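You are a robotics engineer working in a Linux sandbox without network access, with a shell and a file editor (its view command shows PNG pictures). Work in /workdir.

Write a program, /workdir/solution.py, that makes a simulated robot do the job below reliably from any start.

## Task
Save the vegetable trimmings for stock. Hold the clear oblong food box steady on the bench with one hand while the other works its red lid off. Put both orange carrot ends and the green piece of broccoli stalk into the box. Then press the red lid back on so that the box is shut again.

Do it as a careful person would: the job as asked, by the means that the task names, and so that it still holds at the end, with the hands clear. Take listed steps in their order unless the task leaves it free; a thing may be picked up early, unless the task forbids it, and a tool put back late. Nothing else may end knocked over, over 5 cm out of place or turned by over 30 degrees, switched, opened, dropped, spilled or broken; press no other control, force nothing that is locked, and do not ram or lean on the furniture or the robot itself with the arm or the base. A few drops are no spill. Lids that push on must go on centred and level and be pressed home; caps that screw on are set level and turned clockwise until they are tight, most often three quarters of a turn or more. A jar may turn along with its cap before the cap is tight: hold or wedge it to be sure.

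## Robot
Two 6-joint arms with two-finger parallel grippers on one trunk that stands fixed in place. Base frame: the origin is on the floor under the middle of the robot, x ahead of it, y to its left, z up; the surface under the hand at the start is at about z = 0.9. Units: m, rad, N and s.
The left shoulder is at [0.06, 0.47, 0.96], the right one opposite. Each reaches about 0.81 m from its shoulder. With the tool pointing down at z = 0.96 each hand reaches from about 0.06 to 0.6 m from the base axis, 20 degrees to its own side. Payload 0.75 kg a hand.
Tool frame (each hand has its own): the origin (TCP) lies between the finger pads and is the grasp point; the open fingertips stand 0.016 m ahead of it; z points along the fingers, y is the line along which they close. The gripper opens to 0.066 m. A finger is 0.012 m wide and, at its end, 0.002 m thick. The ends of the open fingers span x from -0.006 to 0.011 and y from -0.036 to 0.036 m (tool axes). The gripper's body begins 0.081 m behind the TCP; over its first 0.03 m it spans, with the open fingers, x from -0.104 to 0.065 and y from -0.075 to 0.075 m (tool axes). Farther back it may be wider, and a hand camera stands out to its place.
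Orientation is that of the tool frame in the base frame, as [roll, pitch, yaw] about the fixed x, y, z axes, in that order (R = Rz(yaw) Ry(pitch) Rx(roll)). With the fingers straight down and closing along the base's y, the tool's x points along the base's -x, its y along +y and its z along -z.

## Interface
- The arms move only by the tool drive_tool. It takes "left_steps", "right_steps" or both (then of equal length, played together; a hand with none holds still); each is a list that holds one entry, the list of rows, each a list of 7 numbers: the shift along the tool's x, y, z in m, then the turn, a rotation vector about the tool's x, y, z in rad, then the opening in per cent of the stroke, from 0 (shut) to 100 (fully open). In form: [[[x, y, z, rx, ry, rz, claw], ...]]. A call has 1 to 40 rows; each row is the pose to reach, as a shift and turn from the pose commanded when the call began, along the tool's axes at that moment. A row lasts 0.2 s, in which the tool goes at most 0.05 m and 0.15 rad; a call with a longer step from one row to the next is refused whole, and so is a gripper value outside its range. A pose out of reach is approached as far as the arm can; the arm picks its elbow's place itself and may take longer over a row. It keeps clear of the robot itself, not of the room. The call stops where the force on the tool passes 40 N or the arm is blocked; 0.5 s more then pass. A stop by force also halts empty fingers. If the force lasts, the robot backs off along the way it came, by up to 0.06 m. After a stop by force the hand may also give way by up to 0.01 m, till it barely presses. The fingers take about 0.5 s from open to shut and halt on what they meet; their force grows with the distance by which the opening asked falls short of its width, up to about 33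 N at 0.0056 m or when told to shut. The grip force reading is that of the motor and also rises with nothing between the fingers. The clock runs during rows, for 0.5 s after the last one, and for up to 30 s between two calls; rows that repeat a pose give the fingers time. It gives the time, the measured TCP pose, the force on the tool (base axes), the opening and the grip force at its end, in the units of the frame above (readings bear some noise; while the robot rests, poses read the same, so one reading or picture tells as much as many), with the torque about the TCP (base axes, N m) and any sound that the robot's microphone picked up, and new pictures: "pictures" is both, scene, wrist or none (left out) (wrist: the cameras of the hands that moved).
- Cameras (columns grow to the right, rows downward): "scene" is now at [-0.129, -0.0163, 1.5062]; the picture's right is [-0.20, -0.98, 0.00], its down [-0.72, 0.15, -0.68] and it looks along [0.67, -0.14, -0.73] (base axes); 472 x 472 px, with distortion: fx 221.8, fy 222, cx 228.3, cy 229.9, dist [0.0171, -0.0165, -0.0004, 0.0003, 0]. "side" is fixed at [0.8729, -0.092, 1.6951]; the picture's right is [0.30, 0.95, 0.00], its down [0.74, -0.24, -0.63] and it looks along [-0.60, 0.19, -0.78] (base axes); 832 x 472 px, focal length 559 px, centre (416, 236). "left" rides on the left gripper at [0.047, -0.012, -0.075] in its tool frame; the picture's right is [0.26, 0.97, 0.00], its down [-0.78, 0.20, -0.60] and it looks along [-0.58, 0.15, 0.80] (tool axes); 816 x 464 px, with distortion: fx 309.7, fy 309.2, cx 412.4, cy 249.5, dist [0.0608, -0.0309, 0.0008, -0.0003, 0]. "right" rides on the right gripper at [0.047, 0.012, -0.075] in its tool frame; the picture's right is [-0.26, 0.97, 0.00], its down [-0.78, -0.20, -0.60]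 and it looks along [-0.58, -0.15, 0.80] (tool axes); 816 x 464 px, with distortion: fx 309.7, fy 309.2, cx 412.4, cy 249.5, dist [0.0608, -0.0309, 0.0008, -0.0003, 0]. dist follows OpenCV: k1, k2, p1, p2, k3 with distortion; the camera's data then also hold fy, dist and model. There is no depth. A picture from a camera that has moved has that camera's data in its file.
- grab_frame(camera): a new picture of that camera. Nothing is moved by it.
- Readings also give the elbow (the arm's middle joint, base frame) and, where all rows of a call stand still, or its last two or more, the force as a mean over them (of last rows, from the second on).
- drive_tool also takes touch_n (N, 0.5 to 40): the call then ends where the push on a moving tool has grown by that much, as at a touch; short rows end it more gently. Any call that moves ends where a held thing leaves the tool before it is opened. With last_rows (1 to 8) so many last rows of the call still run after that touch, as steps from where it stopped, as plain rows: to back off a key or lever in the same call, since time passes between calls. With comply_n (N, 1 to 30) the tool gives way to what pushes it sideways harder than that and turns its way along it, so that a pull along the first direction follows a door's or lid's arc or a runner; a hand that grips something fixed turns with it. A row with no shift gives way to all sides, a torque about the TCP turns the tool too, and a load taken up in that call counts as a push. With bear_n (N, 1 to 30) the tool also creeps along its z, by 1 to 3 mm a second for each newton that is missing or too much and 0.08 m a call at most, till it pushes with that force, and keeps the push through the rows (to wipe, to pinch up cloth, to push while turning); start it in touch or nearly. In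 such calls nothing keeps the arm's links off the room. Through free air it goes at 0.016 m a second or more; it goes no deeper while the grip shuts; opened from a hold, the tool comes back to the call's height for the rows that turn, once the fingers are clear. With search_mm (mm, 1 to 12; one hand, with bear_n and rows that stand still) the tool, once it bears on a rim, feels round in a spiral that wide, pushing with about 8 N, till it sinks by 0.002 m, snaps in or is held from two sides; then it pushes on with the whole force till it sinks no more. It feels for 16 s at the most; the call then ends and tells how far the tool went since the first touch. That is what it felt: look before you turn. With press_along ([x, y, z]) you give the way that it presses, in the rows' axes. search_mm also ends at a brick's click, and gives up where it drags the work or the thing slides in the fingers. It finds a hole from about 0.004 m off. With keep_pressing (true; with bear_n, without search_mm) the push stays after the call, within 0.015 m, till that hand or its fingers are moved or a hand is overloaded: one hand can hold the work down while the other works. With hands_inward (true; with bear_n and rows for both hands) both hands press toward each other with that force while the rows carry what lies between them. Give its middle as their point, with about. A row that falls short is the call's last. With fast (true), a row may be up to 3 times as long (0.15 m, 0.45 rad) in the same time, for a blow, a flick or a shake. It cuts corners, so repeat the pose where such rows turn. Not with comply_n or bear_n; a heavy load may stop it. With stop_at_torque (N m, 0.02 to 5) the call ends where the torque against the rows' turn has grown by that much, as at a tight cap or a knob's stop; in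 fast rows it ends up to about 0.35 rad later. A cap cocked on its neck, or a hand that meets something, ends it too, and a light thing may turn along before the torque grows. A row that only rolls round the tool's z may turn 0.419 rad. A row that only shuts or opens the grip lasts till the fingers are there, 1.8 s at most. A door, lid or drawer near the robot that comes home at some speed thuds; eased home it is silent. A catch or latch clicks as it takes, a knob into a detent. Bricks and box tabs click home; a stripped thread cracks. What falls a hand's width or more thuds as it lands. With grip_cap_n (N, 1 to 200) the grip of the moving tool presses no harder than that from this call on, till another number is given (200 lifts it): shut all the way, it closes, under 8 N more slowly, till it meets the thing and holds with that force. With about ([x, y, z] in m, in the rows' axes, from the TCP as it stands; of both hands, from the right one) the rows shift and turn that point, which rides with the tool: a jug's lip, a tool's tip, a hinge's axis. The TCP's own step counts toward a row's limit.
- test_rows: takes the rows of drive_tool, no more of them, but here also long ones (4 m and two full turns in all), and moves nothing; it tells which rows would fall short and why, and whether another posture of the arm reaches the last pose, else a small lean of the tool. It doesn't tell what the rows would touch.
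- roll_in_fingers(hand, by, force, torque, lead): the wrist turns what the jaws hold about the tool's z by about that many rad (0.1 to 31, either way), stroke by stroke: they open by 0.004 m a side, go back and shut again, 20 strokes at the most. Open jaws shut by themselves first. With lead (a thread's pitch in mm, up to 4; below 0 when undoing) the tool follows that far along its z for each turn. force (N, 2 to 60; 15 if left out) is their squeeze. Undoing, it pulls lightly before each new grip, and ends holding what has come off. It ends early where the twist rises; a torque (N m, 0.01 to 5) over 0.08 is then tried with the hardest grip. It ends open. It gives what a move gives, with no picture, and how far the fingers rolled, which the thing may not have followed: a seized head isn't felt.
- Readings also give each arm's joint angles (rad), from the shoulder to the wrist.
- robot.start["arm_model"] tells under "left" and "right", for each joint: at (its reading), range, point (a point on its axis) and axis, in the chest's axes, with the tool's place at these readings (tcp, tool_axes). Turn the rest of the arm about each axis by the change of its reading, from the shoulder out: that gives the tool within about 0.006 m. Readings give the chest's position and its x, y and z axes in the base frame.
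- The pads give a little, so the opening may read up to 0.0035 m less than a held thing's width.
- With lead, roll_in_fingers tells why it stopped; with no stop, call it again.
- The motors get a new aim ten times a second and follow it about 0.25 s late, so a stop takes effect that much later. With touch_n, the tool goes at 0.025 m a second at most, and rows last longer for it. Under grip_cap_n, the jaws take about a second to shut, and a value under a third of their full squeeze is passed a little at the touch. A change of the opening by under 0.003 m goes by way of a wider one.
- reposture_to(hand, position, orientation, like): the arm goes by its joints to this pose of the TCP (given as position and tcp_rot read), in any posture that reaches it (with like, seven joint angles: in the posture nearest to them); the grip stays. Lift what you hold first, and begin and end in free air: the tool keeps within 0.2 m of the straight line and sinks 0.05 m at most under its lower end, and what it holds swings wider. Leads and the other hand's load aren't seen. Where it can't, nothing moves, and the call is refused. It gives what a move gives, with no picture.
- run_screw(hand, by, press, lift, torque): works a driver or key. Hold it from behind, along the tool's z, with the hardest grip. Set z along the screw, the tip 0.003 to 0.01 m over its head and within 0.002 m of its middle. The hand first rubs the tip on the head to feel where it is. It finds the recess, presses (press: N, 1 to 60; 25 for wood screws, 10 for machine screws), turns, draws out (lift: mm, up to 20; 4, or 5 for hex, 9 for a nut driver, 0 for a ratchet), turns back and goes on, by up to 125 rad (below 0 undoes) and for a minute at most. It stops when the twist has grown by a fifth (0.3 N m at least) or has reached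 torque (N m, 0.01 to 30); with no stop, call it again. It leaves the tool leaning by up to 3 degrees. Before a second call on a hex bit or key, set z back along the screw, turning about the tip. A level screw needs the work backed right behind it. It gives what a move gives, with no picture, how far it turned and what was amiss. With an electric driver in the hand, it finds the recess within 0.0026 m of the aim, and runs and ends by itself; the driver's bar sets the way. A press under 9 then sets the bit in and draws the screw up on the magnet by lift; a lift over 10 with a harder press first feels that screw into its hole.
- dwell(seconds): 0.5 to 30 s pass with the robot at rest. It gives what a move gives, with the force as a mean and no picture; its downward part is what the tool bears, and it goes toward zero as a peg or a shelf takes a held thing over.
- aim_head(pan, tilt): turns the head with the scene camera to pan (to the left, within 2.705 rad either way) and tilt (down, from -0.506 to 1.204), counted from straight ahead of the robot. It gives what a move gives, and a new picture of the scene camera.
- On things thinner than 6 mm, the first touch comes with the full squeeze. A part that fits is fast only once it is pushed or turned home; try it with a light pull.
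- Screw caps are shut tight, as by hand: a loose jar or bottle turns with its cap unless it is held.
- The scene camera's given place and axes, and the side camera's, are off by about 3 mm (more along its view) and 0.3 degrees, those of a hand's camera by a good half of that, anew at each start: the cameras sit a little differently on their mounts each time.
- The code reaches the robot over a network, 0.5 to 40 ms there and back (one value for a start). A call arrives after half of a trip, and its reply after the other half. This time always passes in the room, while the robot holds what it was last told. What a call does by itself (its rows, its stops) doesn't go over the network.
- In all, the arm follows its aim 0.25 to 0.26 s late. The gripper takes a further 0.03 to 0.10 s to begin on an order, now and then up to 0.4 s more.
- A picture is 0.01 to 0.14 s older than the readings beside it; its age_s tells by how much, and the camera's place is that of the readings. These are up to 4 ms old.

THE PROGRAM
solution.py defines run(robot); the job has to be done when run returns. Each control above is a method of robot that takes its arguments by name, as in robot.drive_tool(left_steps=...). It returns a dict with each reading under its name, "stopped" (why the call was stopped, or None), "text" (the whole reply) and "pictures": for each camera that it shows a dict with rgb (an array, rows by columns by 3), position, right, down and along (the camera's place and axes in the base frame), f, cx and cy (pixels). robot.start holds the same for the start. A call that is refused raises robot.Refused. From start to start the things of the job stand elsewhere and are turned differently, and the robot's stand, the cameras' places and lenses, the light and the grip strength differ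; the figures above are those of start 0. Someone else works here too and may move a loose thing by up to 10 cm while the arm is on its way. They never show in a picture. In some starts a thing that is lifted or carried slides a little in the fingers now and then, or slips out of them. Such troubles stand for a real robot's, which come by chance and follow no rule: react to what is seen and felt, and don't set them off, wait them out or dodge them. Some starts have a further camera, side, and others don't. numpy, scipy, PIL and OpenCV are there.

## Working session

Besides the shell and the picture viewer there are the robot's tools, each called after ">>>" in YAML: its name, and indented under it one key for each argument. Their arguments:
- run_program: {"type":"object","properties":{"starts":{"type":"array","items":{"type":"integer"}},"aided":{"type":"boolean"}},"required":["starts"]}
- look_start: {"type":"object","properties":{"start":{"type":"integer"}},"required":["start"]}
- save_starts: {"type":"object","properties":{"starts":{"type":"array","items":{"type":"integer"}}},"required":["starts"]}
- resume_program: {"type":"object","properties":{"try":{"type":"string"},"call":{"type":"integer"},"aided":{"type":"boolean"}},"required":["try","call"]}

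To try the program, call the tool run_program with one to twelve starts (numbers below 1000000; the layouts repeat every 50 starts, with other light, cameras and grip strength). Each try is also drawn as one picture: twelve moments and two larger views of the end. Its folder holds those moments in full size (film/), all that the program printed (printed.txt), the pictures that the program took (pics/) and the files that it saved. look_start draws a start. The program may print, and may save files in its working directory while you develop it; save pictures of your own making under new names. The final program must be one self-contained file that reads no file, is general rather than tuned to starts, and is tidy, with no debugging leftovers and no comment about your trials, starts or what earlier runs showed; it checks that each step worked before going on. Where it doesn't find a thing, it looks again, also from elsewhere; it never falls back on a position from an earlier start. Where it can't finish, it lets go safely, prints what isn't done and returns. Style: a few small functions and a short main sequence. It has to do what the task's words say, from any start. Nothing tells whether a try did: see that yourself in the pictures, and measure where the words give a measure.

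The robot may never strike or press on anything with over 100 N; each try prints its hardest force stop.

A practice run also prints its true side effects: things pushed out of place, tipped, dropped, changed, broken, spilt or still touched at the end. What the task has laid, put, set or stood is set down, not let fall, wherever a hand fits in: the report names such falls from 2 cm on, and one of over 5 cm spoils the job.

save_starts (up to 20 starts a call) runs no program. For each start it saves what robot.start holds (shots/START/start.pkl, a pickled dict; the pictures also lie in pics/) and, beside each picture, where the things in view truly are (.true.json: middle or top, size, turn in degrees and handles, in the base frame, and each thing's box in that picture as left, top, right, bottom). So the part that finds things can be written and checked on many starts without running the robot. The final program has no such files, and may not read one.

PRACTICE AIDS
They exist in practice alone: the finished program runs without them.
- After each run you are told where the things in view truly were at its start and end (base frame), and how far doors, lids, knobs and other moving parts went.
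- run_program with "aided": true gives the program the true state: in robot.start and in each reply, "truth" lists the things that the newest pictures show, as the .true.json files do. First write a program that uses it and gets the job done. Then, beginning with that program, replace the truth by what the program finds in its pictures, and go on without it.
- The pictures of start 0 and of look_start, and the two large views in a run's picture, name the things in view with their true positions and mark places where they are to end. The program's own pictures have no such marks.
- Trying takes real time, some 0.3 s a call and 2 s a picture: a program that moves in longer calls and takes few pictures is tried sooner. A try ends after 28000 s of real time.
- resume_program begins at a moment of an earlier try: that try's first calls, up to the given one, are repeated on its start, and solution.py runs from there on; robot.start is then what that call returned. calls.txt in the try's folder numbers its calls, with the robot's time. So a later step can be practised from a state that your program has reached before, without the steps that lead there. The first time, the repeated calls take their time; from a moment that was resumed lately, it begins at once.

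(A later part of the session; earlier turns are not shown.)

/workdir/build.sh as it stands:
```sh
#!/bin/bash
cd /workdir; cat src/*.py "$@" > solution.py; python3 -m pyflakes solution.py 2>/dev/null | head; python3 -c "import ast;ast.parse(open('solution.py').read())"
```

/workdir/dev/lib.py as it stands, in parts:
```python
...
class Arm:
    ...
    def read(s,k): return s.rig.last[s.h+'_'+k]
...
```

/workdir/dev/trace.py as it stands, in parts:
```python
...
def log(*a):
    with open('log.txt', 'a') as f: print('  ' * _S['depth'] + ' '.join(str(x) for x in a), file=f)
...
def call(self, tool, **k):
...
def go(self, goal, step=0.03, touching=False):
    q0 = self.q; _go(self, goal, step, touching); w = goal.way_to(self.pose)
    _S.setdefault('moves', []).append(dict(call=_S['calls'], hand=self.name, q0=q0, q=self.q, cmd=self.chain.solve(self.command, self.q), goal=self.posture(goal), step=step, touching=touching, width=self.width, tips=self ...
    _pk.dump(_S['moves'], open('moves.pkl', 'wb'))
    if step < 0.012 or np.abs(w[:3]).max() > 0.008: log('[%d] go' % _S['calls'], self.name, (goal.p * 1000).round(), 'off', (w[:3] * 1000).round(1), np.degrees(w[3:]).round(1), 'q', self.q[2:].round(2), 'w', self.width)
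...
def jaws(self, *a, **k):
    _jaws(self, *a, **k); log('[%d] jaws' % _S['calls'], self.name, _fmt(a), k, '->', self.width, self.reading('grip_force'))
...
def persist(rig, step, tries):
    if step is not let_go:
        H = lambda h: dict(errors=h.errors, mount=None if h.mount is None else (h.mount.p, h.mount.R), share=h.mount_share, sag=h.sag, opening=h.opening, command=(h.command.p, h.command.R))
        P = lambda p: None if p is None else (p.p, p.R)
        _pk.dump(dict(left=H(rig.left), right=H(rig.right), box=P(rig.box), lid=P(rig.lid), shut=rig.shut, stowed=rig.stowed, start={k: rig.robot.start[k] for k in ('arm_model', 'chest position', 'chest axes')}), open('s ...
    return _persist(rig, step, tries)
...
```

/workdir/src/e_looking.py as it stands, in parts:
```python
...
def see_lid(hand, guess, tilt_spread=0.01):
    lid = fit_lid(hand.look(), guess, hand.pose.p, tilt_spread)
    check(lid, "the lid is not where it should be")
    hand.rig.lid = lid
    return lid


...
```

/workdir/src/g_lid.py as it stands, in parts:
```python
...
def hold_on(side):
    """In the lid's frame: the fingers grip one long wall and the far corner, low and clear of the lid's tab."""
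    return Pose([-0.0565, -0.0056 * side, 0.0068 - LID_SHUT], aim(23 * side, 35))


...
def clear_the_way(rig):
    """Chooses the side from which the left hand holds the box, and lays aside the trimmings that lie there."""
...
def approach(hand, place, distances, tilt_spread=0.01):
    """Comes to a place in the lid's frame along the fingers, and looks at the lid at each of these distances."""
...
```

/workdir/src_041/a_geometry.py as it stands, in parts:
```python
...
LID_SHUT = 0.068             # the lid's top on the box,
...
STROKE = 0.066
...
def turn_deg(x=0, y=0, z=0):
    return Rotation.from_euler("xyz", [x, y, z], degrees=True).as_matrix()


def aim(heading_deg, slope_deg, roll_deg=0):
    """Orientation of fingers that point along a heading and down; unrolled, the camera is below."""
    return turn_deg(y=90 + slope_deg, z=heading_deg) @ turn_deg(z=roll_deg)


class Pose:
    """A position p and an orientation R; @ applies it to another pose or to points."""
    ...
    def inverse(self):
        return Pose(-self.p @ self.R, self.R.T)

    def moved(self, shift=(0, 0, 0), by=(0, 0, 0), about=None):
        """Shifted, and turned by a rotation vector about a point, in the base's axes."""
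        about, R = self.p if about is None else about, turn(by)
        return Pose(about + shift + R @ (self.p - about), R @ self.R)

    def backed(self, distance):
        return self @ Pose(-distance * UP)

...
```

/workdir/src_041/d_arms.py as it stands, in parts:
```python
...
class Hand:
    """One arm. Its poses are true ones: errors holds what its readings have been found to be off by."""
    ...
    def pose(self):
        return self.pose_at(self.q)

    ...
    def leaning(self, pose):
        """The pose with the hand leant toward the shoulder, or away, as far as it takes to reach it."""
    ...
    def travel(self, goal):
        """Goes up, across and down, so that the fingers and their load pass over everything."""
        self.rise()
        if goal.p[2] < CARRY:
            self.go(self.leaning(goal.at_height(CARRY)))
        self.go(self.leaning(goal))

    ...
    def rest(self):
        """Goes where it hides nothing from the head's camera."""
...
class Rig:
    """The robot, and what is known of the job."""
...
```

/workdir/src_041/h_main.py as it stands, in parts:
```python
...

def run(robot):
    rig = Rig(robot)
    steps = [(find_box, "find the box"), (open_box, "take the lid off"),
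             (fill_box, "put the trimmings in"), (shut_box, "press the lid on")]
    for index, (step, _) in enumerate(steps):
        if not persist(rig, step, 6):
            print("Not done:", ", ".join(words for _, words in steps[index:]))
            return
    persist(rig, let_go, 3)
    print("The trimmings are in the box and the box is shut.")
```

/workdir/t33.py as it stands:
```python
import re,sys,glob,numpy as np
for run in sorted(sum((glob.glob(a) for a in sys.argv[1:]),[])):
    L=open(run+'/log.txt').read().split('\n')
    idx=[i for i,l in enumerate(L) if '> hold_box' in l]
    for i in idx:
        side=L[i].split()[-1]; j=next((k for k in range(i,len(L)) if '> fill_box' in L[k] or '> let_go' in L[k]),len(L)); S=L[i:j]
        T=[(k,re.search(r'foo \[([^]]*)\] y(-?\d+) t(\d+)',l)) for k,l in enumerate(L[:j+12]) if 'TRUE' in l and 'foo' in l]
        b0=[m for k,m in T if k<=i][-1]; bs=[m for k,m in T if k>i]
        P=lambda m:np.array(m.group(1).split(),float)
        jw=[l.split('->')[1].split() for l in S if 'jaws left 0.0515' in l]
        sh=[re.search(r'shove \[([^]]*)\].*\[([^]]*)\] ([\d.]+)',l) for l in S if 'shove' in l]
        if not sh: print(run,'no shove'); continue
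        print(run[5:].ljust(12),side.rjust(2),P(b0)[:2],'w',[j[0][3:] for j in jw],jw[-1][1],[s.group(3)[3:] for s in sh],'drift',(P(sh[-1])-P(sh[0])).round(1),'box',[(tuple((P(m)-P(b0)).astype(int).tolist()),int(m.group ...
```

```bash
cd /workdir; awk '/> open_box/{p=1} /> fill_box/{p=0} p' runs/043_start184/log.txt | cut -c1-220
```

```text
> open_box 
  > clear_the_way 
    > take_stock 
      [24] look right
      = fit_lid [ 362.7 -195.8  968.9] y-90.0 t0.4 
      = trimmings_in car [ 474.1 -156.8  900. ] y-0.0 t0.0 
      = trimmings_in car [ 474.9 -157.1  900. ] y0.0 t0.0, car [462.4 -28.7 900. ] y-0.0 t0.0, bro [402.1  65.5 899.9] y-44.8 t0.0 
    = take_stock in[] out[car [ 474.9 -157.1  900. ] y0.0 t0.0, car [462.4 -28.7 900. ] y-0.0 t0.0, bro [402.1  65.5 899.9] y-44.8 t0.0] 
  = clear_the_way in[] out[car [ 474.9 -157.1  900. ] y0.0 t0.0, car [462.4 -28.7 900. ] y-0.0 t0.0, bro [402.1  65.5 899.9] y-44.8 t0.0], 1 
  = parking_place [ 377.8 -435.8  927. ] y-90.0 t0.0 
  > hold_box left, 1
    [26] go left [ 319.  -49. 1005.] off [  3.1   2.6 -13.1] [ 2.2 -0.2 -0.1] q [ 1.72  0.28  0.25 -0.23] w 0.0661
    [28] look left
    = fit_lid [ 363.8 -194.1  970.1] y-89.6 t0.2 
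    [29] go left [ 342. -100.  937.] off [ 1.8  0.3 -1.9] [0.  0.3 0.5] q [ 1.56  0.4   0.13 -0.32] w 0.0661
    [30] look left
    = fit_lid [ 363.7 -193.1  970.5] y-89.2 t0.1 
    [31] go left [ 347. -114.  926.] off [-2.6  0.7 -2.1] [-0.   0.2 -0.5] q [ 1.5   0.42  0.13 -0.34] w 0.0661
    [32] look left
    = fit_lid [ 363.1 -192.9  970.4] y-89.4 t0.1 
    [33] go left [ 352. -125.  918.] off [-1.  -0.4  0.1] [ 0.1 -0.2 -0.2] q [ 1.44  0.34  0.14 -0.26] w 0.0661
    [34] look left
    = fit_lid [ 363.3 -193.2  970.5] y-89.3 t0.1 
    [35] go left [ 357. -137.  909.] off [ 0.9  0.2 -0.1] [-0.1  0.1  0.3] q [ 1.37  0.3   0.15 -0.21] w 0.0661
    [36] jaws left 0.0515, 3 {'rows': 8} -> 0.0627 2.4
    [37] jaws left 0.0515, 14 {'rows': 8} -> 0.0599 12.7
  > pinch_lid right, [-39.3 -43.5  -4.7] y-180.0 t25.0
       [39] TRUE foo [ 366 -200  930] y-90 t0 | car [ 467 -157  908] y-99 t0 | bro [401  64 909] y-51 t0 | car [458 -30 908] y45 t0 | lid [ 366 -200  960] y-90 t0
    [39] look right
    = fit_lid [ 369.7 -200.7  969.3] y-90.1 t0.2 
    [40] go right [ 326. -178. 1001.] off [-0.2 -0.1  0.2] [-0.3 -0.1  0.1] q [1.88 0.39 1.09 2.05] w 0.03
       [41] TRUE foo [ 367 -200  930] y-90 t0 | car [ 467 -157  908] y-99 t0 | bro [401  64 909] y-51 t0 | car [458 -30 908] y45 t0 | lid [ 366 -200  960] y-90 t0
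    [41] look right
    = fit_lid [ 369.5 -201.4  969.4] y-90.0 t0.3 
    [42] go right [ 326. -170.  981.] off [ 0.4 -0.5 -0.6] [ 0.   0.3 -0.3] q [1.91 0.41 1.02 2.04] w 0.03
       [43] TRUE foo [ 367 -201  930] y-90 t0 | car [ 467 -157  908] y-99 t0 | bro [401  64 909] y-51 t0 | car [458 -30 908] y45 t0 | lid [ 366 -201  960] y-90 t0
    [43] look right
    = fit_lid [ 369.7 -201.6  969.9] y-90.1 t0.3 
    [44] go right [ 326. -162.  965.] off [ 1.  -0.2  2.2] [ 0.4 -0.4 -0.3] q [1.93 0.42 0.96 2.04] w 0.0297
    [45] jaws right 0 {'force': 5, 'rows': 8} -> 0.0118 3.8
    [46] jaws right 0 {} -> 0.0109 27.0
  [47] shove [ 326.5 -161.   967.6] y89.8 t25.7 [-4.8, -5.1, 3.4] 0.0588
  [48] shove [ 326.4 -161.5  967.9] y89.9 t25.2 [-8.3, -6.7, -2.3] 0.0585
  [49] shove [ 326.5 -161.9  968.2] y90.2 t24.9 [-10.1, -8.3, -5.9] 0.0585
  [50] shove [ 327.3 -162.1  968.8] y89.7 t24.5 [-9.4, -9.1, -6.3] 0.0577
     [51] ** stopped in row 1 (left hand): the held thing left the tool; the commanded pose is now the measured one []
  !! TROUBLE a move was stopped in row 1 (left hand): the held thing left the tool; the commanded pose is now the measured one
> let_go 
  [52] go right [ 326. -161.  968.] off [ 1.5 -1.1  3.4] [ 0.2 -0.5 -0.6] q [1.93 0.42 0.95 2.05] w 0.0109
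     [53] ** stopped in row 3 (left hand): the held thing left the tool; the commanded pose is now the measured one []
  !! TROUBLE a move was stopped in row 3 (left hand): the held thing left the tool; the commanded pose is now the measured one
> let_go 
  [54] go right [ 326. -161.  968.] off [0.4 0.1 1.7] [ 0.5 -0.2 -0.1] q [1.93 0.43 0.95 2.03] w 0.0199
  [55] jaws right 0.0289 {} -> 0.0288 0.0
  [56] go right [ 327. -183. 1014.] off [0.5 0.5 1.8] [ 0.6 -0.5  0.2] q [1.87 0.41 1.09 2.04] w 0.0288
  [58] jaws left 0.0608 {} -> 0.0608 0.0
  [59] go left [ 340. -102.  937.] off [ 0.6 -0.8 13.9] [-1.2 -1.1  0.3] q [ 1.52  0.18  0.21 -0.1 ] w 0.0608
  [60] go left [ 341. -103. 1005.] off [ 0.6  1.5 12.8] [-1.6 -0.7  0.6] q [ 1.44  0.11  0.34 -0.01] w 0.0608
> open_box 
  > clear_the_way 
    > take_stock 
         [62] TRUE foo [ 368 -210  930] y-93 t0 | car [ 467 -157  908] y-99 t0 | bro [401  64 909] y-51 t0 | car [458 -30 908] y45 t0 | lid [ 368 -210  959] y-93 t0
      [64] look right
      = fit_lid [ 370.4 -210.4  968.7] y-92.7 t0.4 
      [66] look right
      = fit_lid [ 370.6 -210.6  968.8] y-92.7 t0.4 
      = trimmings_in  
      = trimmings_in car [462.7 -28.6 900. ] y-0.0 t0.0, bro [403.5  65.3 899.9] y-45.4 t0.0 
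      [68] look right
      = trimmings_in  
      [70] look right
      = trimmings_in car [ 472.2 -157.8  900.1] y0.0 t0.0, car [462.7 -28.4 900. ] y-0.0 t0.0 
    = take_stock in[] out[car [462.7 -28.6 900. ] y-0.0 t0.0, bro [403.5  65.3 899.9] y-45.4 t0.0, car [ 472.2 -157.8  900.1] y0.0 t0.0] 
  = clear_the_way in[] out[car [462.7 -28.6 900. ] y-0.0 t0.0, bro [403.5  65.3 899.9] y-45.4 t0.0, car [ 472.2 -157.8  900.1] y0.0 t0.0], 1 
  = parking_place [ 375.8 -450.3  927. ] y-92.7 t0.0 
  > hold_box left, 1
    [72] go left [ 333.  -62. 1005.] off [ -7.3  -6.  -16.8] [ 2.   0.4 -0.5] q [ 1.62  0.45  0.3  -0.42] w 0.0658
    [74] look left
    = fit_lid [ 371.7 -209.2  969.8] y-92.2 t0.2 
    [75] go left [ 354. -114.  937.] off [-0.4  0.2 -2.6] [0.2 0.1 0.2] q [ 1.46  0.59  0.2  -0.54] w 0.0658
    [76] look left
    = fit_lid [ 371.2 -207.6  970.6] y-91.9 t0.3 
    [77] go left [ 359. -128.  926.] off [ 0.6 -0.2 -0.8] [ 0.2  0.2 -0. ] q [ 1.39  0.54  0.21 -0.49] w 0.0658
    [78] look left
    = fit_lid [ 371.2 -207.6  970.7] y-91.7 t0.2 
    [79] go left [ 363. -140.  918.] off [-2.1  1.1 -3.2] [ 0.1  0.3 -0.4] q [ 1.34  0.54  0.21 -0.48] w 0.0658
    [80] look left
    = fit_lid [ 371.2 -207.7  970.5] y-91.7 t0.1 
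    [81] go left [ 367. -151.  909.] off [ 1.1 -0.9  2.2] [-0.2 -0.1 -0. ] q [ 1.26  0.47  0.22 -0.41] w 0.0658
    [82] jaws left 0.0515, 3 {'rows': 8} -> 0.063 2.8
    [83] jaws left 0.0515, 14 {'rows': 8} -> 0.0619 11.9
  > pinch_lid right, [-39.3 -43.5  -4.7] y-180.0 t25.0
       [85] TRUE foo [ 372 -214  930] y-94 t0 | car [ 467 -157  908] y-99 t0 | bro [401  64 909] y-51 t0 | car [458 -30 908] y45 t0 | lid [ 372 -214  959] y-94 t0
    [85] look right
    = fit_lid [ 374.9 -214.9  969. ] y-94.0 t0.1 
    [86] go right [ 333. -190. 1001.] off [-0.7 -0.8 -0.5] [0.  0.  0.2] q [1.91 0.39 1.06 2.09] w 0.0297
    [87] look right
    = fit_lid [ 374.9 -215.6  969.1] y-94.0 t0.3 
    [88] go right [ 334. -181.  981.] off [-0.6 -0.4 -0. ] [-0.   0.5  0.1] q [1.93 0.4  1.01 2.08] w 0.0297
       [89] TRUE foo [ 372 -215  930] y-94 t0 | car [ 467 -157  908] y-99 t0 | bro [401  64 909] y-51 t0 | car [458 -30 908] y45 t0 | lid [ 372 -215  959] y-94 t0
    [89] look right
    = fit_lid [ 374.9 -215.6  969.6] y-94.0 t0.3 
    [90] go right [ 334. -173.  965.] off [2.2 0.6 3.1] [ 0.3 -0.4 -0.1] q [1.94 0.4  0.95 2.08] w 0.0297
    [91] jaws right 0 {'force': 5, 'rows': 8} -> 0.012 4.1
    [92] jaws right 0 {} -> 0.0109 26.5
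  [93] shove [ 335.5 -171.1  967.6] y85.9 t25.4 [-7.0, -4.9, -0.4] 0.0616
  [94] shove [ 335.2 -171.8  967.8] y85.9 t24.9 [-10.1, -7.9, -2.6] 0.0613
  [95] shove [ 335.3 -172.2  968.1] y85.9 t24.5 [-9.2, -7.8, -7.1] 0.061
  [96] shove [ 336.1 -172.5  968.7] y85.8 t24.0 [-9.8, -8.4, -7.3] 0.0602
     [97] **  ['heard: pop']
  [97] shove [ 337.9 -171.4  971.5] y85.4 t23.9 [-8.2, -8.6, -5.4] 0.0596
  > park_lid right, [ 375.8 -450.3  927. ] y-92.7 t0.0, [-39.3 -43.5  -4.7] y-180.0 t25.0
    [98] go right [ 338. -171.  978.] off [ 0.3 -0.1  0.4] [ 0.1 -0.3  0.1] q [1.89 0.37 1.   2.12] w 0.0109
    [99] go right [ 338. -172.  992.] off [0.9 0.3 0.7] [ 0.1 -0.4 -0.2] q [1.86 0.36 1.04 2.14] w 0.0109
       [100] ** stopped in row 4 (left hand): the held thing left the tool; the commanded pose is now the measured one []
    !! TROUBLE a move was stopped in row 4 (left hand): the held thing left the tool; the commanded pose is now the measured one
> let_go 
  [101] go right [ 336. -171.  967.] off [2.4 0.3 1.5] [ 0.2 -0.4 -0.3] q [1.94 0.41 0.93 2.08] w 0.0109
  [102] jaws right 0.0199 {} -> 0.0199 0.0
  [103] go right [ 336. -192. 1014.] off [ 0.5 -0.5 -1. ] [ 0.1 -0.1 -0.4] q [1.89 0.39 1.07 2.09] w 0.0199
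  [105] jaws left 0.0608 {} -> 0.0608 0.0
  [106] go left [ 352. -115.  938.] off [ 2.1 -0.6 14.4] [-1.3 -0.5  0.4] q [ 1.46  0.56  0.18 -0.51] w 0.0608
  [107] go left [ 355. -116. 1005.] off [ 1.3  1.4 15.6] [-1.4 -0.6  0.7] q [ 1.38  0.32  0.31 -0.25] w 0.0608
> open_box 
  > take_loose_lid_off 
       [109] TRUE foo [ 380 -228  930] y-100 t0 | car [ 467 -157  908] y-99 t0 | bro [401  64 909] y-51 t0 | car [458 -30 908] y45 t0 | lid [ 377 -216  970] y-96 t11
    = spot_lid [ 371.2 -211.2  989.5] y-93.7 t9.7 
    [111] look right
    = fit_lid [ 379.1 -215.8  979.4] y-96.3 t9.1 
    = parking_place [ 375.8 -450.3  927. ] y-92.7 t0.0 
    > pinch_lid right, [-39.  -44.5  -6. ] y-173.1 t28.9, 0.05
      [115] look right
      = fit_lid [ 380.1 -215.4  980. ] y-96.3 t9.6 
      [116] go right [ 327. -184. 1000.] off [0.3 0.  1.2] [-0.2  0.2 -0. ] q [ 2.   -0.12  0.87  2.49] w 0.0297
      [117] look right
      = fit_lid [ 379.7 -215.5  980. ] y-96.4 t10.4 
      [118] go right [ 334. -179.  980.] off [-1.1  0.2 -0.7] [ 0.1 -0.2  0.3] q [ 2.04 -0.15  0.78  2.51] w 0.0297
      [119] look right
      = fit_lid [ 379.5 -215.4  980.3] y-96.5 t11.2 
      [120] go right [ 341. -174.  963.] off [0.3 0.7 0.6] [ 0.2 -0.   0.3] q [ 2.05 -0.18  0.73  2.53] w 0.0297
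      [121] jaws right 0 {'force': 5, 'rows': 8} -> 0.0151 4.7
      [122] jaws right 0 {} -> 0.0112 26.8
    > park_lid right, [ 375.8 -450.3  927. ] y-92.7 t0.0, [-39.  -44.5  -6. ] y-173.1 t28.9
      [123] go right [ 341. -172.  970.] off [ 0.5 -0.1  1.4] [ 0.2 -0.2 -0.1] q [ 2.03 -0.19  0.75  2.54] w 0.0112
      [124] go right [ 342. -172.  985.] off [1.1 0.7 2.1] [ 0.1 -0.4 -0.4] q [ 1.99 -0.19  0.79  2.54] w 0.0112
      [125] go right [ 343. -172. 1007.] off [1.4 0.4 1.2] [ 0.2 -0.3 -0. ] q [ 1.94 -0.18  0.86  2.52] w 0.0112
         [126] TRUE foo [ 384 -230  930] y-101 t0 | car [ 467 -157  908] y-99 t0 | bro [401  64 909] y-51 t0 | car [458 -30 908] y45 t0 | lid [ 380 -213 1020] y-96 t20
      [126] look right
      = fit_lid  
      !! TROUBLE the lid is not where it should be
> let_go 
  [127] go right [ 341. -172.  964.] off [ 1.3 -0.3  0.5] [-0.2 -0.1 -0.4] q [ 2.04 -0.2   0.73  2.56] w 0.0112
  [128] jaws right 0.0202 {} -> 0.0202 0.0
  [129] go right [ 324. -185. 1009.] off [0.  0.8 2.5] [ 0.2 -0.5 -0.2] q [ 2.   -0.2   0.88  2.56] w 0.0202
  [131] jaws left 0.0748 {} -> 0.0658 0.0
> open_box 
  > take_loose_lid_off 
       [132] TRUE foo [ 385 -230  930] y-102 t0 | car [ 467 -157  908] y-99 t0 | bro [401  64 909] y-51 t0 | car [458 -30 908] y45 t0 | lid [ 382 -215  970] y-95 t11
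    = spot_lid [ 377.7 -211.6  985.3] y-93.7 t12.3 
    [134] look right
    = fit_lid [ 383.6 -214.7  979. ] y-95.2 t9.5 
    = parking_place [ 375.8 -450.3  927. ] y-92.7 t0.0 
    > pinch_lid right, [-39.  -44.5  -6. ] y-173.1 t28.9, 0.05
      [138] look right
      = fit_lid [ 384.2 -214.5  979.8] y-95.2 t9.9 
      [139] go right [ 330. -184. 1000.] off [0.2 0.9 0.6] [-0.2 -0.1 -0.2] q [ 2.   -0.12  0.86  2.46] w 0.03
      [140] look right
      = fit_lid [ 384.2 -214.7  979.9] y-95.4 t10.8 
      [141] go right [ 338. -179.  979.] off [0.1 0.5 0.1] [0.3 0.1 0. ] q [ 2.03 -0.14  0.78  2.47] w 0.03
      [142] look right
      = fit_lid [ 383.8 -214.6  979.9] y-95.5 t11.6 
      [143] go right [ 344. -174.  962.] off [ 0.9 -0.8  0.7] [-0.1 -0.1 -0.3] q [ 2.04 -0.19  0.73  2.51] w 0.03
      [144] jaws right 0 {'force': 5, 'rows': 8} -> 0.0176 3.5
      [145] jaws right 0 {} -> 0.0115 27.0
    > park_lid right, [ 375.8 -450.3  927. ] y-92.7 t0.0, [-39.  -44.5  -6. ] y-173.1 t28.9
      [146] go right [ 345. -173.  970.] off [ 0.3 -0.1  1.4] [ 0.1 -0.3  0. ] q [ 2.03 -0.18  0.74  2.5 ] w 0.0115
      [147] go right [ 345. -173.  985.] off [ 0.1 -0.5  1.3] [ 0.   0.  -0.1] q [ 2.   -0.17  0.79  2.49] w 0.0115
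      [148] go right [ 345. -174. 1006.] off [ 0.3 -0.4  0.3] [ 0.1 -0.3 -0.2] q [ 1.95 -0.17  0.85  2.48] w 0.0115
         [149] TRUE foo [ 389 -232  930] y-102 t0 | car [ 467 -157  908] y-99 t0 | bro [401  64 909] y-51 t0 | car [458 -30 908] y45 t0 | lid [ 383 -214 1015] y-95 t16
      [149] look right
      = fit_lid [ 383.  -213.9 1026.2] y-95.4 t14.9 
      = grip_on_lid [-38.3 -43.2  -5.2] y-175.5 t26.6 
         [152] TRUE foo [ 389 -232  930] y-102 t0 | car [ 467 -157  908] y-99 t0 | bro [401  64 909] y-51 t0 | car [458 -30 908] y45 t0 | lid [ 375 -450  937] y-93 t4
      [152] look right
      = fit_lid [ 375.9 -452.   949. ] y-92.6 t2.3 
      = grip_on_lid [-38.5 -43.3  -5.1] y-176.8 t25.4 
      [153] go right [ 334. -410.  921.] off [0.3 0.8 3.3] [ 0.1 -0.7  0.4] q [2.36 0.53 0.98 1.15] w 0.0112
      [154] jaws right 0.0202 {} -> 0.0202 0.2
      [155] go right [ 327. -429.  970.] off [ 0.6  0.  -1.1] [ 0.2 -0.1 -0.3] q [2.27 0.5  1.17 1.16] w 0.0202
```

```bash
cd /workdir; awk '/> open_box/{p=1} /> fill_box/{p=0} p' runs/043_start158/log.txt | cut -c1-220; python3 t33.py 'runs/040*' 'runs/041*' 'runs/042*'
```

```text
> open_box 
  > clear_the_way 
    > take_stock 
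      [25] look right
      = fit_lid [ 359.7 -154.1  969. ] y-89.1 t0.4 
      = trimmings_in car [ 488.5 -150.7  900. ] y0.0 t0.0 
      = trimmings_in car [ 493.9 -153.8  900. ] y-0.0 t0.0, bro [493.5 -37.7 900. ] y-8.8 t0.0, car [459.3  50.8 900.1] y-0.0 t0.0 
    = take_stock in[] out[car [ 493.9 -153.8  900. ] y-0.0 t0.0, bro [493.5 -37.7 900. ] y-8.8 t0.0, car [459.3  50.8 900.1] y-0.0 t0.0] 
  = clear_the_way in[] out[car [ 493.9 -153.8  900. ] y-0.0 t0.0, bro [493.5 -37.7 900. ] y-8.8 t0.0, car [459.3  50.8 900.1] y-0.0 t0.0], -1 
  = parking_place [ 362.8 -394.1  927. ] y-89.1 t0.0 
  > hold_box left, -1
    [27] go left [ 401.   -6. 1005.] off [-16.2  -9.7  -9.2] [ 1.6  0.8 -1.6] q [ 1.09  0.99  1.33 -1.54] w 0.0659
    [29] look left
    = fit_lid [ 358.8 -154.8  968. ] y-89.7 t0.2 
    [30] go left [380. -60. 935.] off [-0.4 -1.1  0.4] [-0.1 -0.1  0.1] q [ 1.07  1.05  1.18 -1.61] w 0.0659
    [31] look left
    = fit_lid [ 358.6 -153.5  969. ] y-90.2 t0.6 
    [32] go left [374. -74. 925.] off [0.9 0.2 0.9] [-0.  -0.   0.3] q [ 1.03  1.05  1.18 -1.6 ] w 0.0659
    [33] look left
    = fit_lid [ 358.7 -153.6  968.9] y-90.2 t0.6 
    [34] go left [369. -86. 916.] off [-1.1  0.1 -0.4] [-0.   0.1 -0.3] q [ 1.01  1.05  1.16 -1.6 ] w 0.0659
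    [35] look left
    = fit_lid [ 358.8 -153.4  968.8] y-89.8 t0.6 
    [36] go left [364. -97. 908.] off [0.7 0.5 1.5] [ 0.2  0.3 -0. ] q [ 0.98  1.05  1.14 -1.57] w 0.0659
    [37] jaws left 0.0515, 3 {'rows': 8} -> 0.0628 2.5
    [38] jaws left 0.0515, 14 {'rows': 8} -> 0.0612 13.7
  > pinch_lid right, [-39.3  43.5  -4.7] y-180.0 t25.0
       [40] TRUE foo [ 357 -155  930] y-89 t0 | car [ 486 -149  908] y33 t0 | bro [492 -34 909] y172 t0 | car [459  53 908] y52 t0 | lid [ 357 -155  959] y-89 t0
    [40] look right
    = fit_lid [ 355.8 -159.2  969. ] y-88.9 t0.3 
    [41] go right [ 399. -136. 1001.] off [-1.6  0.5 -1.7] [-0.   0.2 -0.5] q [1.52 0.4  1.17 2.06] w 0.03
    [42] look right
    = fit_lid [ 356.  -159.3  969. ] y-88.9 t0.3 
    [43] go right [ 399. -127.  981.] off [-0.4 -0.6 -0.2] [-0.1 -0.   0. ] q [1.54 0.4  1.12 2.04] w 0.03
    [44] look right
    = fit_lid [ 355.8 -159.4  969.5] y-88.9 t0.4 
    [45] go right [ 399. -119.  965.] off [ 0.4 -0.7  4.1] [ 0.4 -0.1 -0.1] q [1.55 0.41 1.08 2.04] w 0.03
    [46] jaws right 0 {'force': 5, 'rows': 8} -> 0.0117 4.0
    [47] jaws right 0 {} -> 0.0109 24.8
  [48] shove [ 399.1 -118.4  968.8] y91.8 t25.4 [-6.8, -6.8, 1.3] 0.0597
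  [49] shove [ 399.  -118.5  968.9] y91.8 t24.9 [-11.7, -10.5, -3.3] 0.0597
  [50] shove [ 399.1 -118.3  969. ] y91.8 t24.5 [-13.8, -10.9, -4.7] 0.0597
  [51] shove [ 399.  -118.4  969.3] y91.6 t24.1 [-13.6, -10.8, -6.4] 0.0593
  [52] shove [ 399.3 -118.2  969.5] y91.7 t24.0 [-15.1, -12.5, -8.6] 0.0593
     [53] **  ['heard: pop']
  [53] shove [ 400.8 -116.5  973.2] y91.8 t24.1 [-11.9, -11.2, -5.7] 0.0593
  > park_lid right, [ 362.8 -394.1  927. ] y-89.1 t0.0, [-39.3  43.5  -4.7] y-180.0 t25.0
    [54] go right [ 401. -117.  979.] off [0.4 0.7 1.2] [ 0.1 -0.2  0.6] q [1.47 0.39 1.15 2.05] w 0.0109
       [55] ** stopped in row 4 (left hand): the held thing left the tool; the commanded pose is now the measured one []
    !! TROUBLE a move was stopped in row 4 (left hand): the held thing left the tool; the commanded pose is now the measured one
> let_go 
  [56] go right [ 399. -118.  969.] off [ 1.2  0.4 10.9] [ 1.1 -0.7  0. ] q [1.54 0.42 1.07 2.03] w 0.0109
  [57] jaws right 0.0199 {} -> 0.0199 0.0
  [58] go right [ 399. -141. 1022.] off [0.  0.1 5.3] [ 0.9 -0.3  0.1] q [1.5  0.42 1.19 2.03] w 0.0199
  [60] jaws left 0.0609 {} -> 0.0608 0.1
  [61] go left [381. -61. 936.] off [1.  1.6 9.4] [-0.3 -0.5 -0. ] q [ 1.05  1.03  1.21 -1.59] w 0.0608
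  [62] go left [ 382.  -59. 1005.] off [-0.4  2.5  8.9] [-0.4 -0.4  0.2] q [ 0.93  0.98  1.3  -1.44] w 0.0608
> open_box 
  > take_loose_lid_off 
       [64] TRUE foo [ 353 -162  930] y-87 t0 | car [ 486 -149  908] y33 t0 | bro [492 -34 909] y172 t0 | car [459  53 908] y52 t0 | lid [ 363 -154  972] y-87 t14
    = spot_lid [ 360.7 -155.2  985.1] y-87.3 t12.8 
    [66] look right
    = fit_lid [ 364.2 -157.5  981.6] y-86.4 t14.6 
    = parking_place [ 377.8 -394.1  927. ] y-89.1 t0.0 
    > pinch_lid right, [-39.  -44.5  -6. ] y-173.1 t28.9, 0.05
      [70] look right
      = fit_lid [ 364.9 -156.6  982.2] y-86.3 t14.8 
      [71] go right [ 318. -133. 1020.] off [-0.  -1.9 -0.1] [-0.3  0.3 -0.1] q [1.63 0.25 1.22 2.23] w 0.03
      [72] look right
      = fit_lid [ 364.5 -156.7  981.9] y-86.4 t14.5 
      [73] go right [ 317. -126.  999.] off [-1.3  0.5  0.6] [ 0.5 -0.2 -0.2] q [1.69 0.24 1.14 2.24] w 0.03
      [74] look right
      = fit_lid [ 364.4 -156.5  982.2] y-86.4 t14.0 
      [75] go right [ 317. -120.  981.] off [ 0.4  1.9 -0. ] [-0.1 -0.1  0. ] q [1.7  0.22 1.09 2.25] w 0.03
      [76] jaws right 0 {'force': 5, 'rows': 8} -> 0.0121 6.0
      [77] jaws right 0 {} -> 0.0113 25.6
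    > park_lid right, [ 377.8 -394.1  927. ] y-89.1 t0.0, [-39.  -44.5  -6. ] y-173.1 t28.9
      [78] go right [ 317. -118.  985.] off [1.9 0.1 1.4] [-0.2 -0.2  0.2] q [1.68 0.22 1.11 2.25] w 0.0113
      [79] go right [ 319. -118. 1000.] off [1.9 0.6 0.6] [-0.2  0.1 -0.1] q [1.63 0.21 1.16 2.26] w 0.0113
      [80] go right [ 321. -117. 1021.] off [ 1.8  0.8 -0.1] [-0.3 -0.2 -0.1] q [1.56 0.2  1.23 2.28] w 0.0113
         [81] TRUE foo [ 353 -162  930] y-87 t0 | car [ 486 -149  908] y33 t0 | bro [492 -34 909] y172 t0 | car [459  53 908] y52 t0 | lid [ 368 -149 1012] y-86 t11
      [81] look right
      = fit_lid [ 369.3 -153.  1023.8] y-85.6 t11.5 
      = grip_on_lid [-40.4 -43.4  -4.3] y-175.4 t27.3 
         [84] TRUE foo [ 353 -162  930] y-87 t0 | car [ 486 -149  908] y33 t0 | bro [492 -34 909] y172 t0 | car [459  53 908] y52 t0 | lid [ 379 -388  936] y-90 t1
      [84] look right
      = fit_lid [ 379.1 -393.8  945.8] y-88.6 t1.4 
      = grip_on_lid [-40.1 -43.2  -2.3] y-176.2 t26.6 
      [85] go right [ 334. -355.  924.] off [-1.2  2.4  0.1] [ 0.1 -0.3  0.1] q [2.36 0.55 0.88 1.31] w 0.0113
      [86] jaws right 0.0203 {} -> 0.0203 0.3
      [87] go right [ 325. -373.  968.] off [-0.3  0.3 -2.1] [-0.3  0.1 -0.3] q [2.29 0.5  1.07 1.34] w 0.0203
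040_start12   1 [ 460. -143.] w ['641', '636'] 12.2 ['634', '631', '631', '631', '631', '631'] drift [-2.5 -2.4  3.6] box [((0, -4, 0), -2), ((-2, -7, 0), -1)] 
040_start14  -1 [310. -84.] w ['636', '628'] 13.3 ['624', '624', '624', '624', '624', '624'] drift [-2.6 -1.7  3.4] box [((-2, -3, 0), 1), ((-3, -5, 0), 1)] 
040_start15   1 [ 410. -176.] w ['631', '623'] 12.5 ['623', '623', '623', '623', '619'] drift [-2.9 -1.9  2.5] box [((4, -3, 0), -2), ((2, -5, 0), -2)] 
040_start16  -1 [310. -90.] w ['626', '622'] 11.2 ['617', '617', '617', '617', '614', '612', '612'] drift [-3.7 -2.6  5. ] box [((-2, -2, 0), 1), ((-3, -5, 0), 1)] 
040_start20  -1 [ 310. -117.] w ['64', '635'] 11.7 ['629', '629', '63', '63', '63', '629'] drift [-3.5 -2.2  2.8] box [((-2, -3, 0), 1), ((-4, -5, 0), 1)] 
040_start25  -1 [ 310. -138.] w ['636', '633'] 12.4 ['629', '629', '629', '629', '625', '622', '622'] drift [-3.8 -2.9  5.3] box [((-2, -2, 0), 1), ((-4, -5, 0), 0)] 
040_start29  -1 [ 360. -139.] w ['649', '642'] 11.5 ['636', '636', '636', '636', '636', '636'] drift [-2.9 -1.8  2.8] box [((-2, -3, 0), 1), ((-4, -5, 0), 1)] 
040_start3   -1 [ 310. -129.] w ['628', '623'] 11.5 ['614', '61', '605', '596', '578'] drift [-2.  -3.1  2.1] box [((-3, -3, 0), 1), ((-2, -9, 0), 5)] SLIP
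040_start31  -1 [ 360. -154.] w ['644', '636'] 12.7 ['632', '632', '632', '632', '632', '632'] drift [-2.8 -1.8  3.5] box [((-2, -3, 0), 1), ((-3, -4, 0), 1)] 
040_start33  -1 [ 360. -137.] w ['644', '64'] 12.2 ['636', '636', '636', '636', '634', '632', '632'] drift [-4.2 -3.2  4.3] box [((-2, -2, 0), 1), ((-3, -4, 0), 0)] 
040_start5   -1 [ 310. -183.] w ['63', '624'] 11.2 ['624', '624', '624', '624', '624', '621'] drift [-3.  -1.8  2.4] box [((-2, -4, 0), 2), ((-4, -5, 0), 1)] 
040_start6    1 [ 360. -187.] w ['632', '629'] 12.7 ['626', '626', '626', '626', '622'] drift [-3.5 -2.   2.2] box [((4, -3, 0), -1), ((3, -5, 0), -1)] 
041_start50  -1 [ 360. -142.] w ['646', '643'] 13.1 ['637', '637', '637', '637', '637'] drift [1.5 1.4 4. ] box [((-2, -3, 0), 1), ((-1, -3, 0), 1)] 
041_start52   1 [ 310. -251.] w ['626', '622'] 11.9 ['617', '617', '617', '616', '615'] drift [-0.4  0.8  3.9] box [((1, -1, 0), 0), ((8, -5, 0), -3)] 
041_start54  -1 [ 360. -124.] w ['64', '636'] 12.4 ['632', '632', '632', '632', '632', '632'] drift [2.1 1.8 3.8] box [((-2, -2, 0), 1), ((0, -3, 0), 1)] 
041_start60  -1 [ 324. -150.] w ['62', '616'] 11.3 ['606', '606', '606', '606', '605', '605'] drift [2.  2.6 5.1] box [((-3, -4, 0), 2), ((-2, -6, 0), 2)] 
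041_start67  -1 [ 310. -195.] w ['632', '626'] 11.5 ['624', '624', '624', '621', '621'] drift [0.  0.5 2.5] box [((-3, -3, 0), 1), ((-2, -4, 0), 2)] 
041_start68  -1 [ 310. -182.] w ['63', '624'] 11.7 ['619', '619', '619', '619', '619', '619'] drift [0.5 1.4 3.9] box [((-3, -3, 0), 2), ((-2, -5, 0), 3)] 
041_start69   1 [ 310. -196.] w ['636', '631'] 11.6 ['627', '627', '627', '627', '627'] drift [-0.2  0.9  4.1] box [((5, -3, 0), -1), ((34, -72, 0), -1)] 
041_start72  -1 [ 310. -181.] w ['638', '631'] 12.3 ['622', '622', '622', '622', '622', '622'] drift [0.9 2.  2.4] box [((-1, -2, 0), 1), ((56, 46, 0), 1)] 
041_start73   1 [ 310. -257.] w ['627', '621'] 13.1 ['618', '612', '609', '609'] drift [ 0.  -0.3  3.6] box [((5, -3, 0), -2), ((8, -4, 0), -1)] 
041_start74  -1 [ 310. -198.] w ['642', '638'] 12.3 ['632', '632', '632', '632', '632', '632'] drift [0.4 1.9 4.4] box [((-3, -3, 0), 1), ((-4, -4, 0), 1)] 
041_start76  -1 [ 310. -169.] w ['63', '626'] 11.0 ['623', '623', '619', '619', '619', '619'] drift [0.7 1.3 5.1] box [((-3, -3, 0), 1), ((-3, -5, 0), 1)] 
041_start77  -1 [ 310. -200.] w ['64', '633'] 12.8 ['626', '626', '626', '626', '626', '626'] drift [1.3 1.6 4.8] box [((-2, -3, 0), 1), ((-2, -4, 0), 1)] 
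042_start100 -1 [ 360. -142.] w ['646', '643'] 11.9 ['64', '64', '64', '64', '64', '64'] drift [1.5 1.9 5.5] box [((-1, -3, 0), 1), ((1, -4, 0), 1)] 
042_start101 -1 [ 310. -200.] w ['63', '622'] 14.5 ['62', '62', '62', '62', '62'] drift [-0.1  0.9  2.9] box [((-3, -3, 0), 2), ((-2, -4, 0), 1)] 
042_start108 -1 [ 360. -150.] w ['642', '636'] 13.0 ['636', '635', '635', '635', '635', '635'] drift [1.6 2.1 4.4] box [((-3, -3, 0), 1), ((-2, -4, 0), 2)] 
042_start110 -1 [ 324. -150.] w ['648', '642'] 12.6 ['636', '636', '636', '636', '636', '636'] drift [1.  1.  2.8] box [((-1, -3, 0), 1), ((-1, -4, 0), 1)] 
042_start111  1 [ 360. -215.] w ['628', '616'] 13.0 ['612', '612', '612', '612'] drift [0.1 0.2 1.4] box [((5, -4, 0), -2), ((6, -5, 0), -2)] 
042_start119  1 [ 310. -196.] w ['62', '614'] 11.5 ['608', '608', '608', '604', '604'] drift [0.8 0.4 3.3] box [((5, -3, 0), -3), ((6, -5, 0), -2)] 
042_start126 -1 [ 310. -169.] w ['629', '624'] 11.4 ['617', '617', '617', '617', '617', '617'] drift [0.3 0.8 3.3] box [((-3, -3, 0), 1), ((-3, -5, 0), 1)] 
042_start134  1 [ 360. -195.] w ['635', '629'] 11.5 ['627', '625', '625', '623', '623'] drift [1.  0.2 3.3] box [((2, -2, 0), -1), ((3, -4, 0), -1)] 
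```

```bash
cd /workdir; cat > dev/e27.py <<'EOF'

# ---- experiment: variants of the hold
import random
def hold_var(side, deeper=0, across=0, heading=23, slope=35, z=0.0068):
    P = Pose([-0.0565, -0.0056 * side, z - LID_SHUT], aim(heading * side, slope))
    d = turn_deg(z=23 * side) @ np.array([deeper, across * side, 0]) / 1000
    return P.moved(d)
def rel(hand, side):
    lid = see_lid(hand, hand.rig.lid, 0.01)
    r = lid.inverse() @ hand.pose
    d = turn_deg(z=23 * side).T @ (r.p - hold_on(side).p) * 1000
    y = r.R[:, 1]; head = np.degrees(np.arctan2(-y[0], y[1])) * side
    return '%5.1f %5.1f %5.1f h%5.1f r%4.1f' % (d[0], d[1] * side, d[2], head, np.degrees(y[2]) * side), lid
VARS = [dict(), dict(deeper=2.5), dict(deeper=2.5, across=-2), dict(across=-2), dict(deeper=2.5, heading=25), dict(deeper=2.5, heading=21), dict(deeper=5, across=-1)]
def run(robot):
    rig = Rig(robot)
    persist(rig, find_box, 3)
    stock, side = clear_the_way(rig)
    rig.right.rest()
    hand = rig.left
    order = list(range(len(VARS))); random.shuffle(order)
    for k in order:
        try:
            hand.opening = STROKE
            lid0 = None
            place = hold_var(side, **VARS[k])
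            approach(hand, place, (0.06, 0.03, 0.015)) if k != order[0] else approach(hand, place, (0.12, 0.05, 0.03, 0.015))
            lid0 = rig.lid
            out = ['V%d side %d' % (k, side)]
            s, lid = rel(hand, side); out.append(s + ' box %s' % ((lid0.inverse() @ lid).p[:2] * [1000, 1000 * side]).round(1))
            for force in (3, 14):
                hand.jaws(0.0515, force, rows=8)
                s, lid = rel(hand, side); out.append('w%.1f %s' % (hand.width * 1000, s))
            rig.call('dwell', seconds=10)
            out.append('w%.1f' % (hand.width * 1000))
            log('RESULT', ' | '.join(out))
            hand.jaws(STROKE)
            hand.go(hand.leaning(hand.pose.backed(0.06)), step=0.008, touching=True)
        except Trouble as e:
            log('RESULT V%d trouble' % k, e)
            hand.jaws(STROKE)
            hand.go(hand.leaning(hand.pose.backed(0.06)), step=0.008, touching=True)
EOF
python3 - <<'EOF'
import re
s=open('/workdir/dev/e27.py').read()
# avoid rising between cycles
s=s.replace("def run(robot):\n","_travel = Hand.travel\ndef travel(self, goal):\n    if self.name == 'left' and self.pose.p[2] < 0.96 and goal.p[2] < 0.96: return self.go(self.leaning(goal), step=0.008)\n    return _travel(self, goal)\nHand.travel = travel\ndef run(robot):\n")
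open('/workdir/dev/e27.py','w').write(s)
EOF
./build.sh dev/trace.py dev/e27.py
```

```text
(no output)
```

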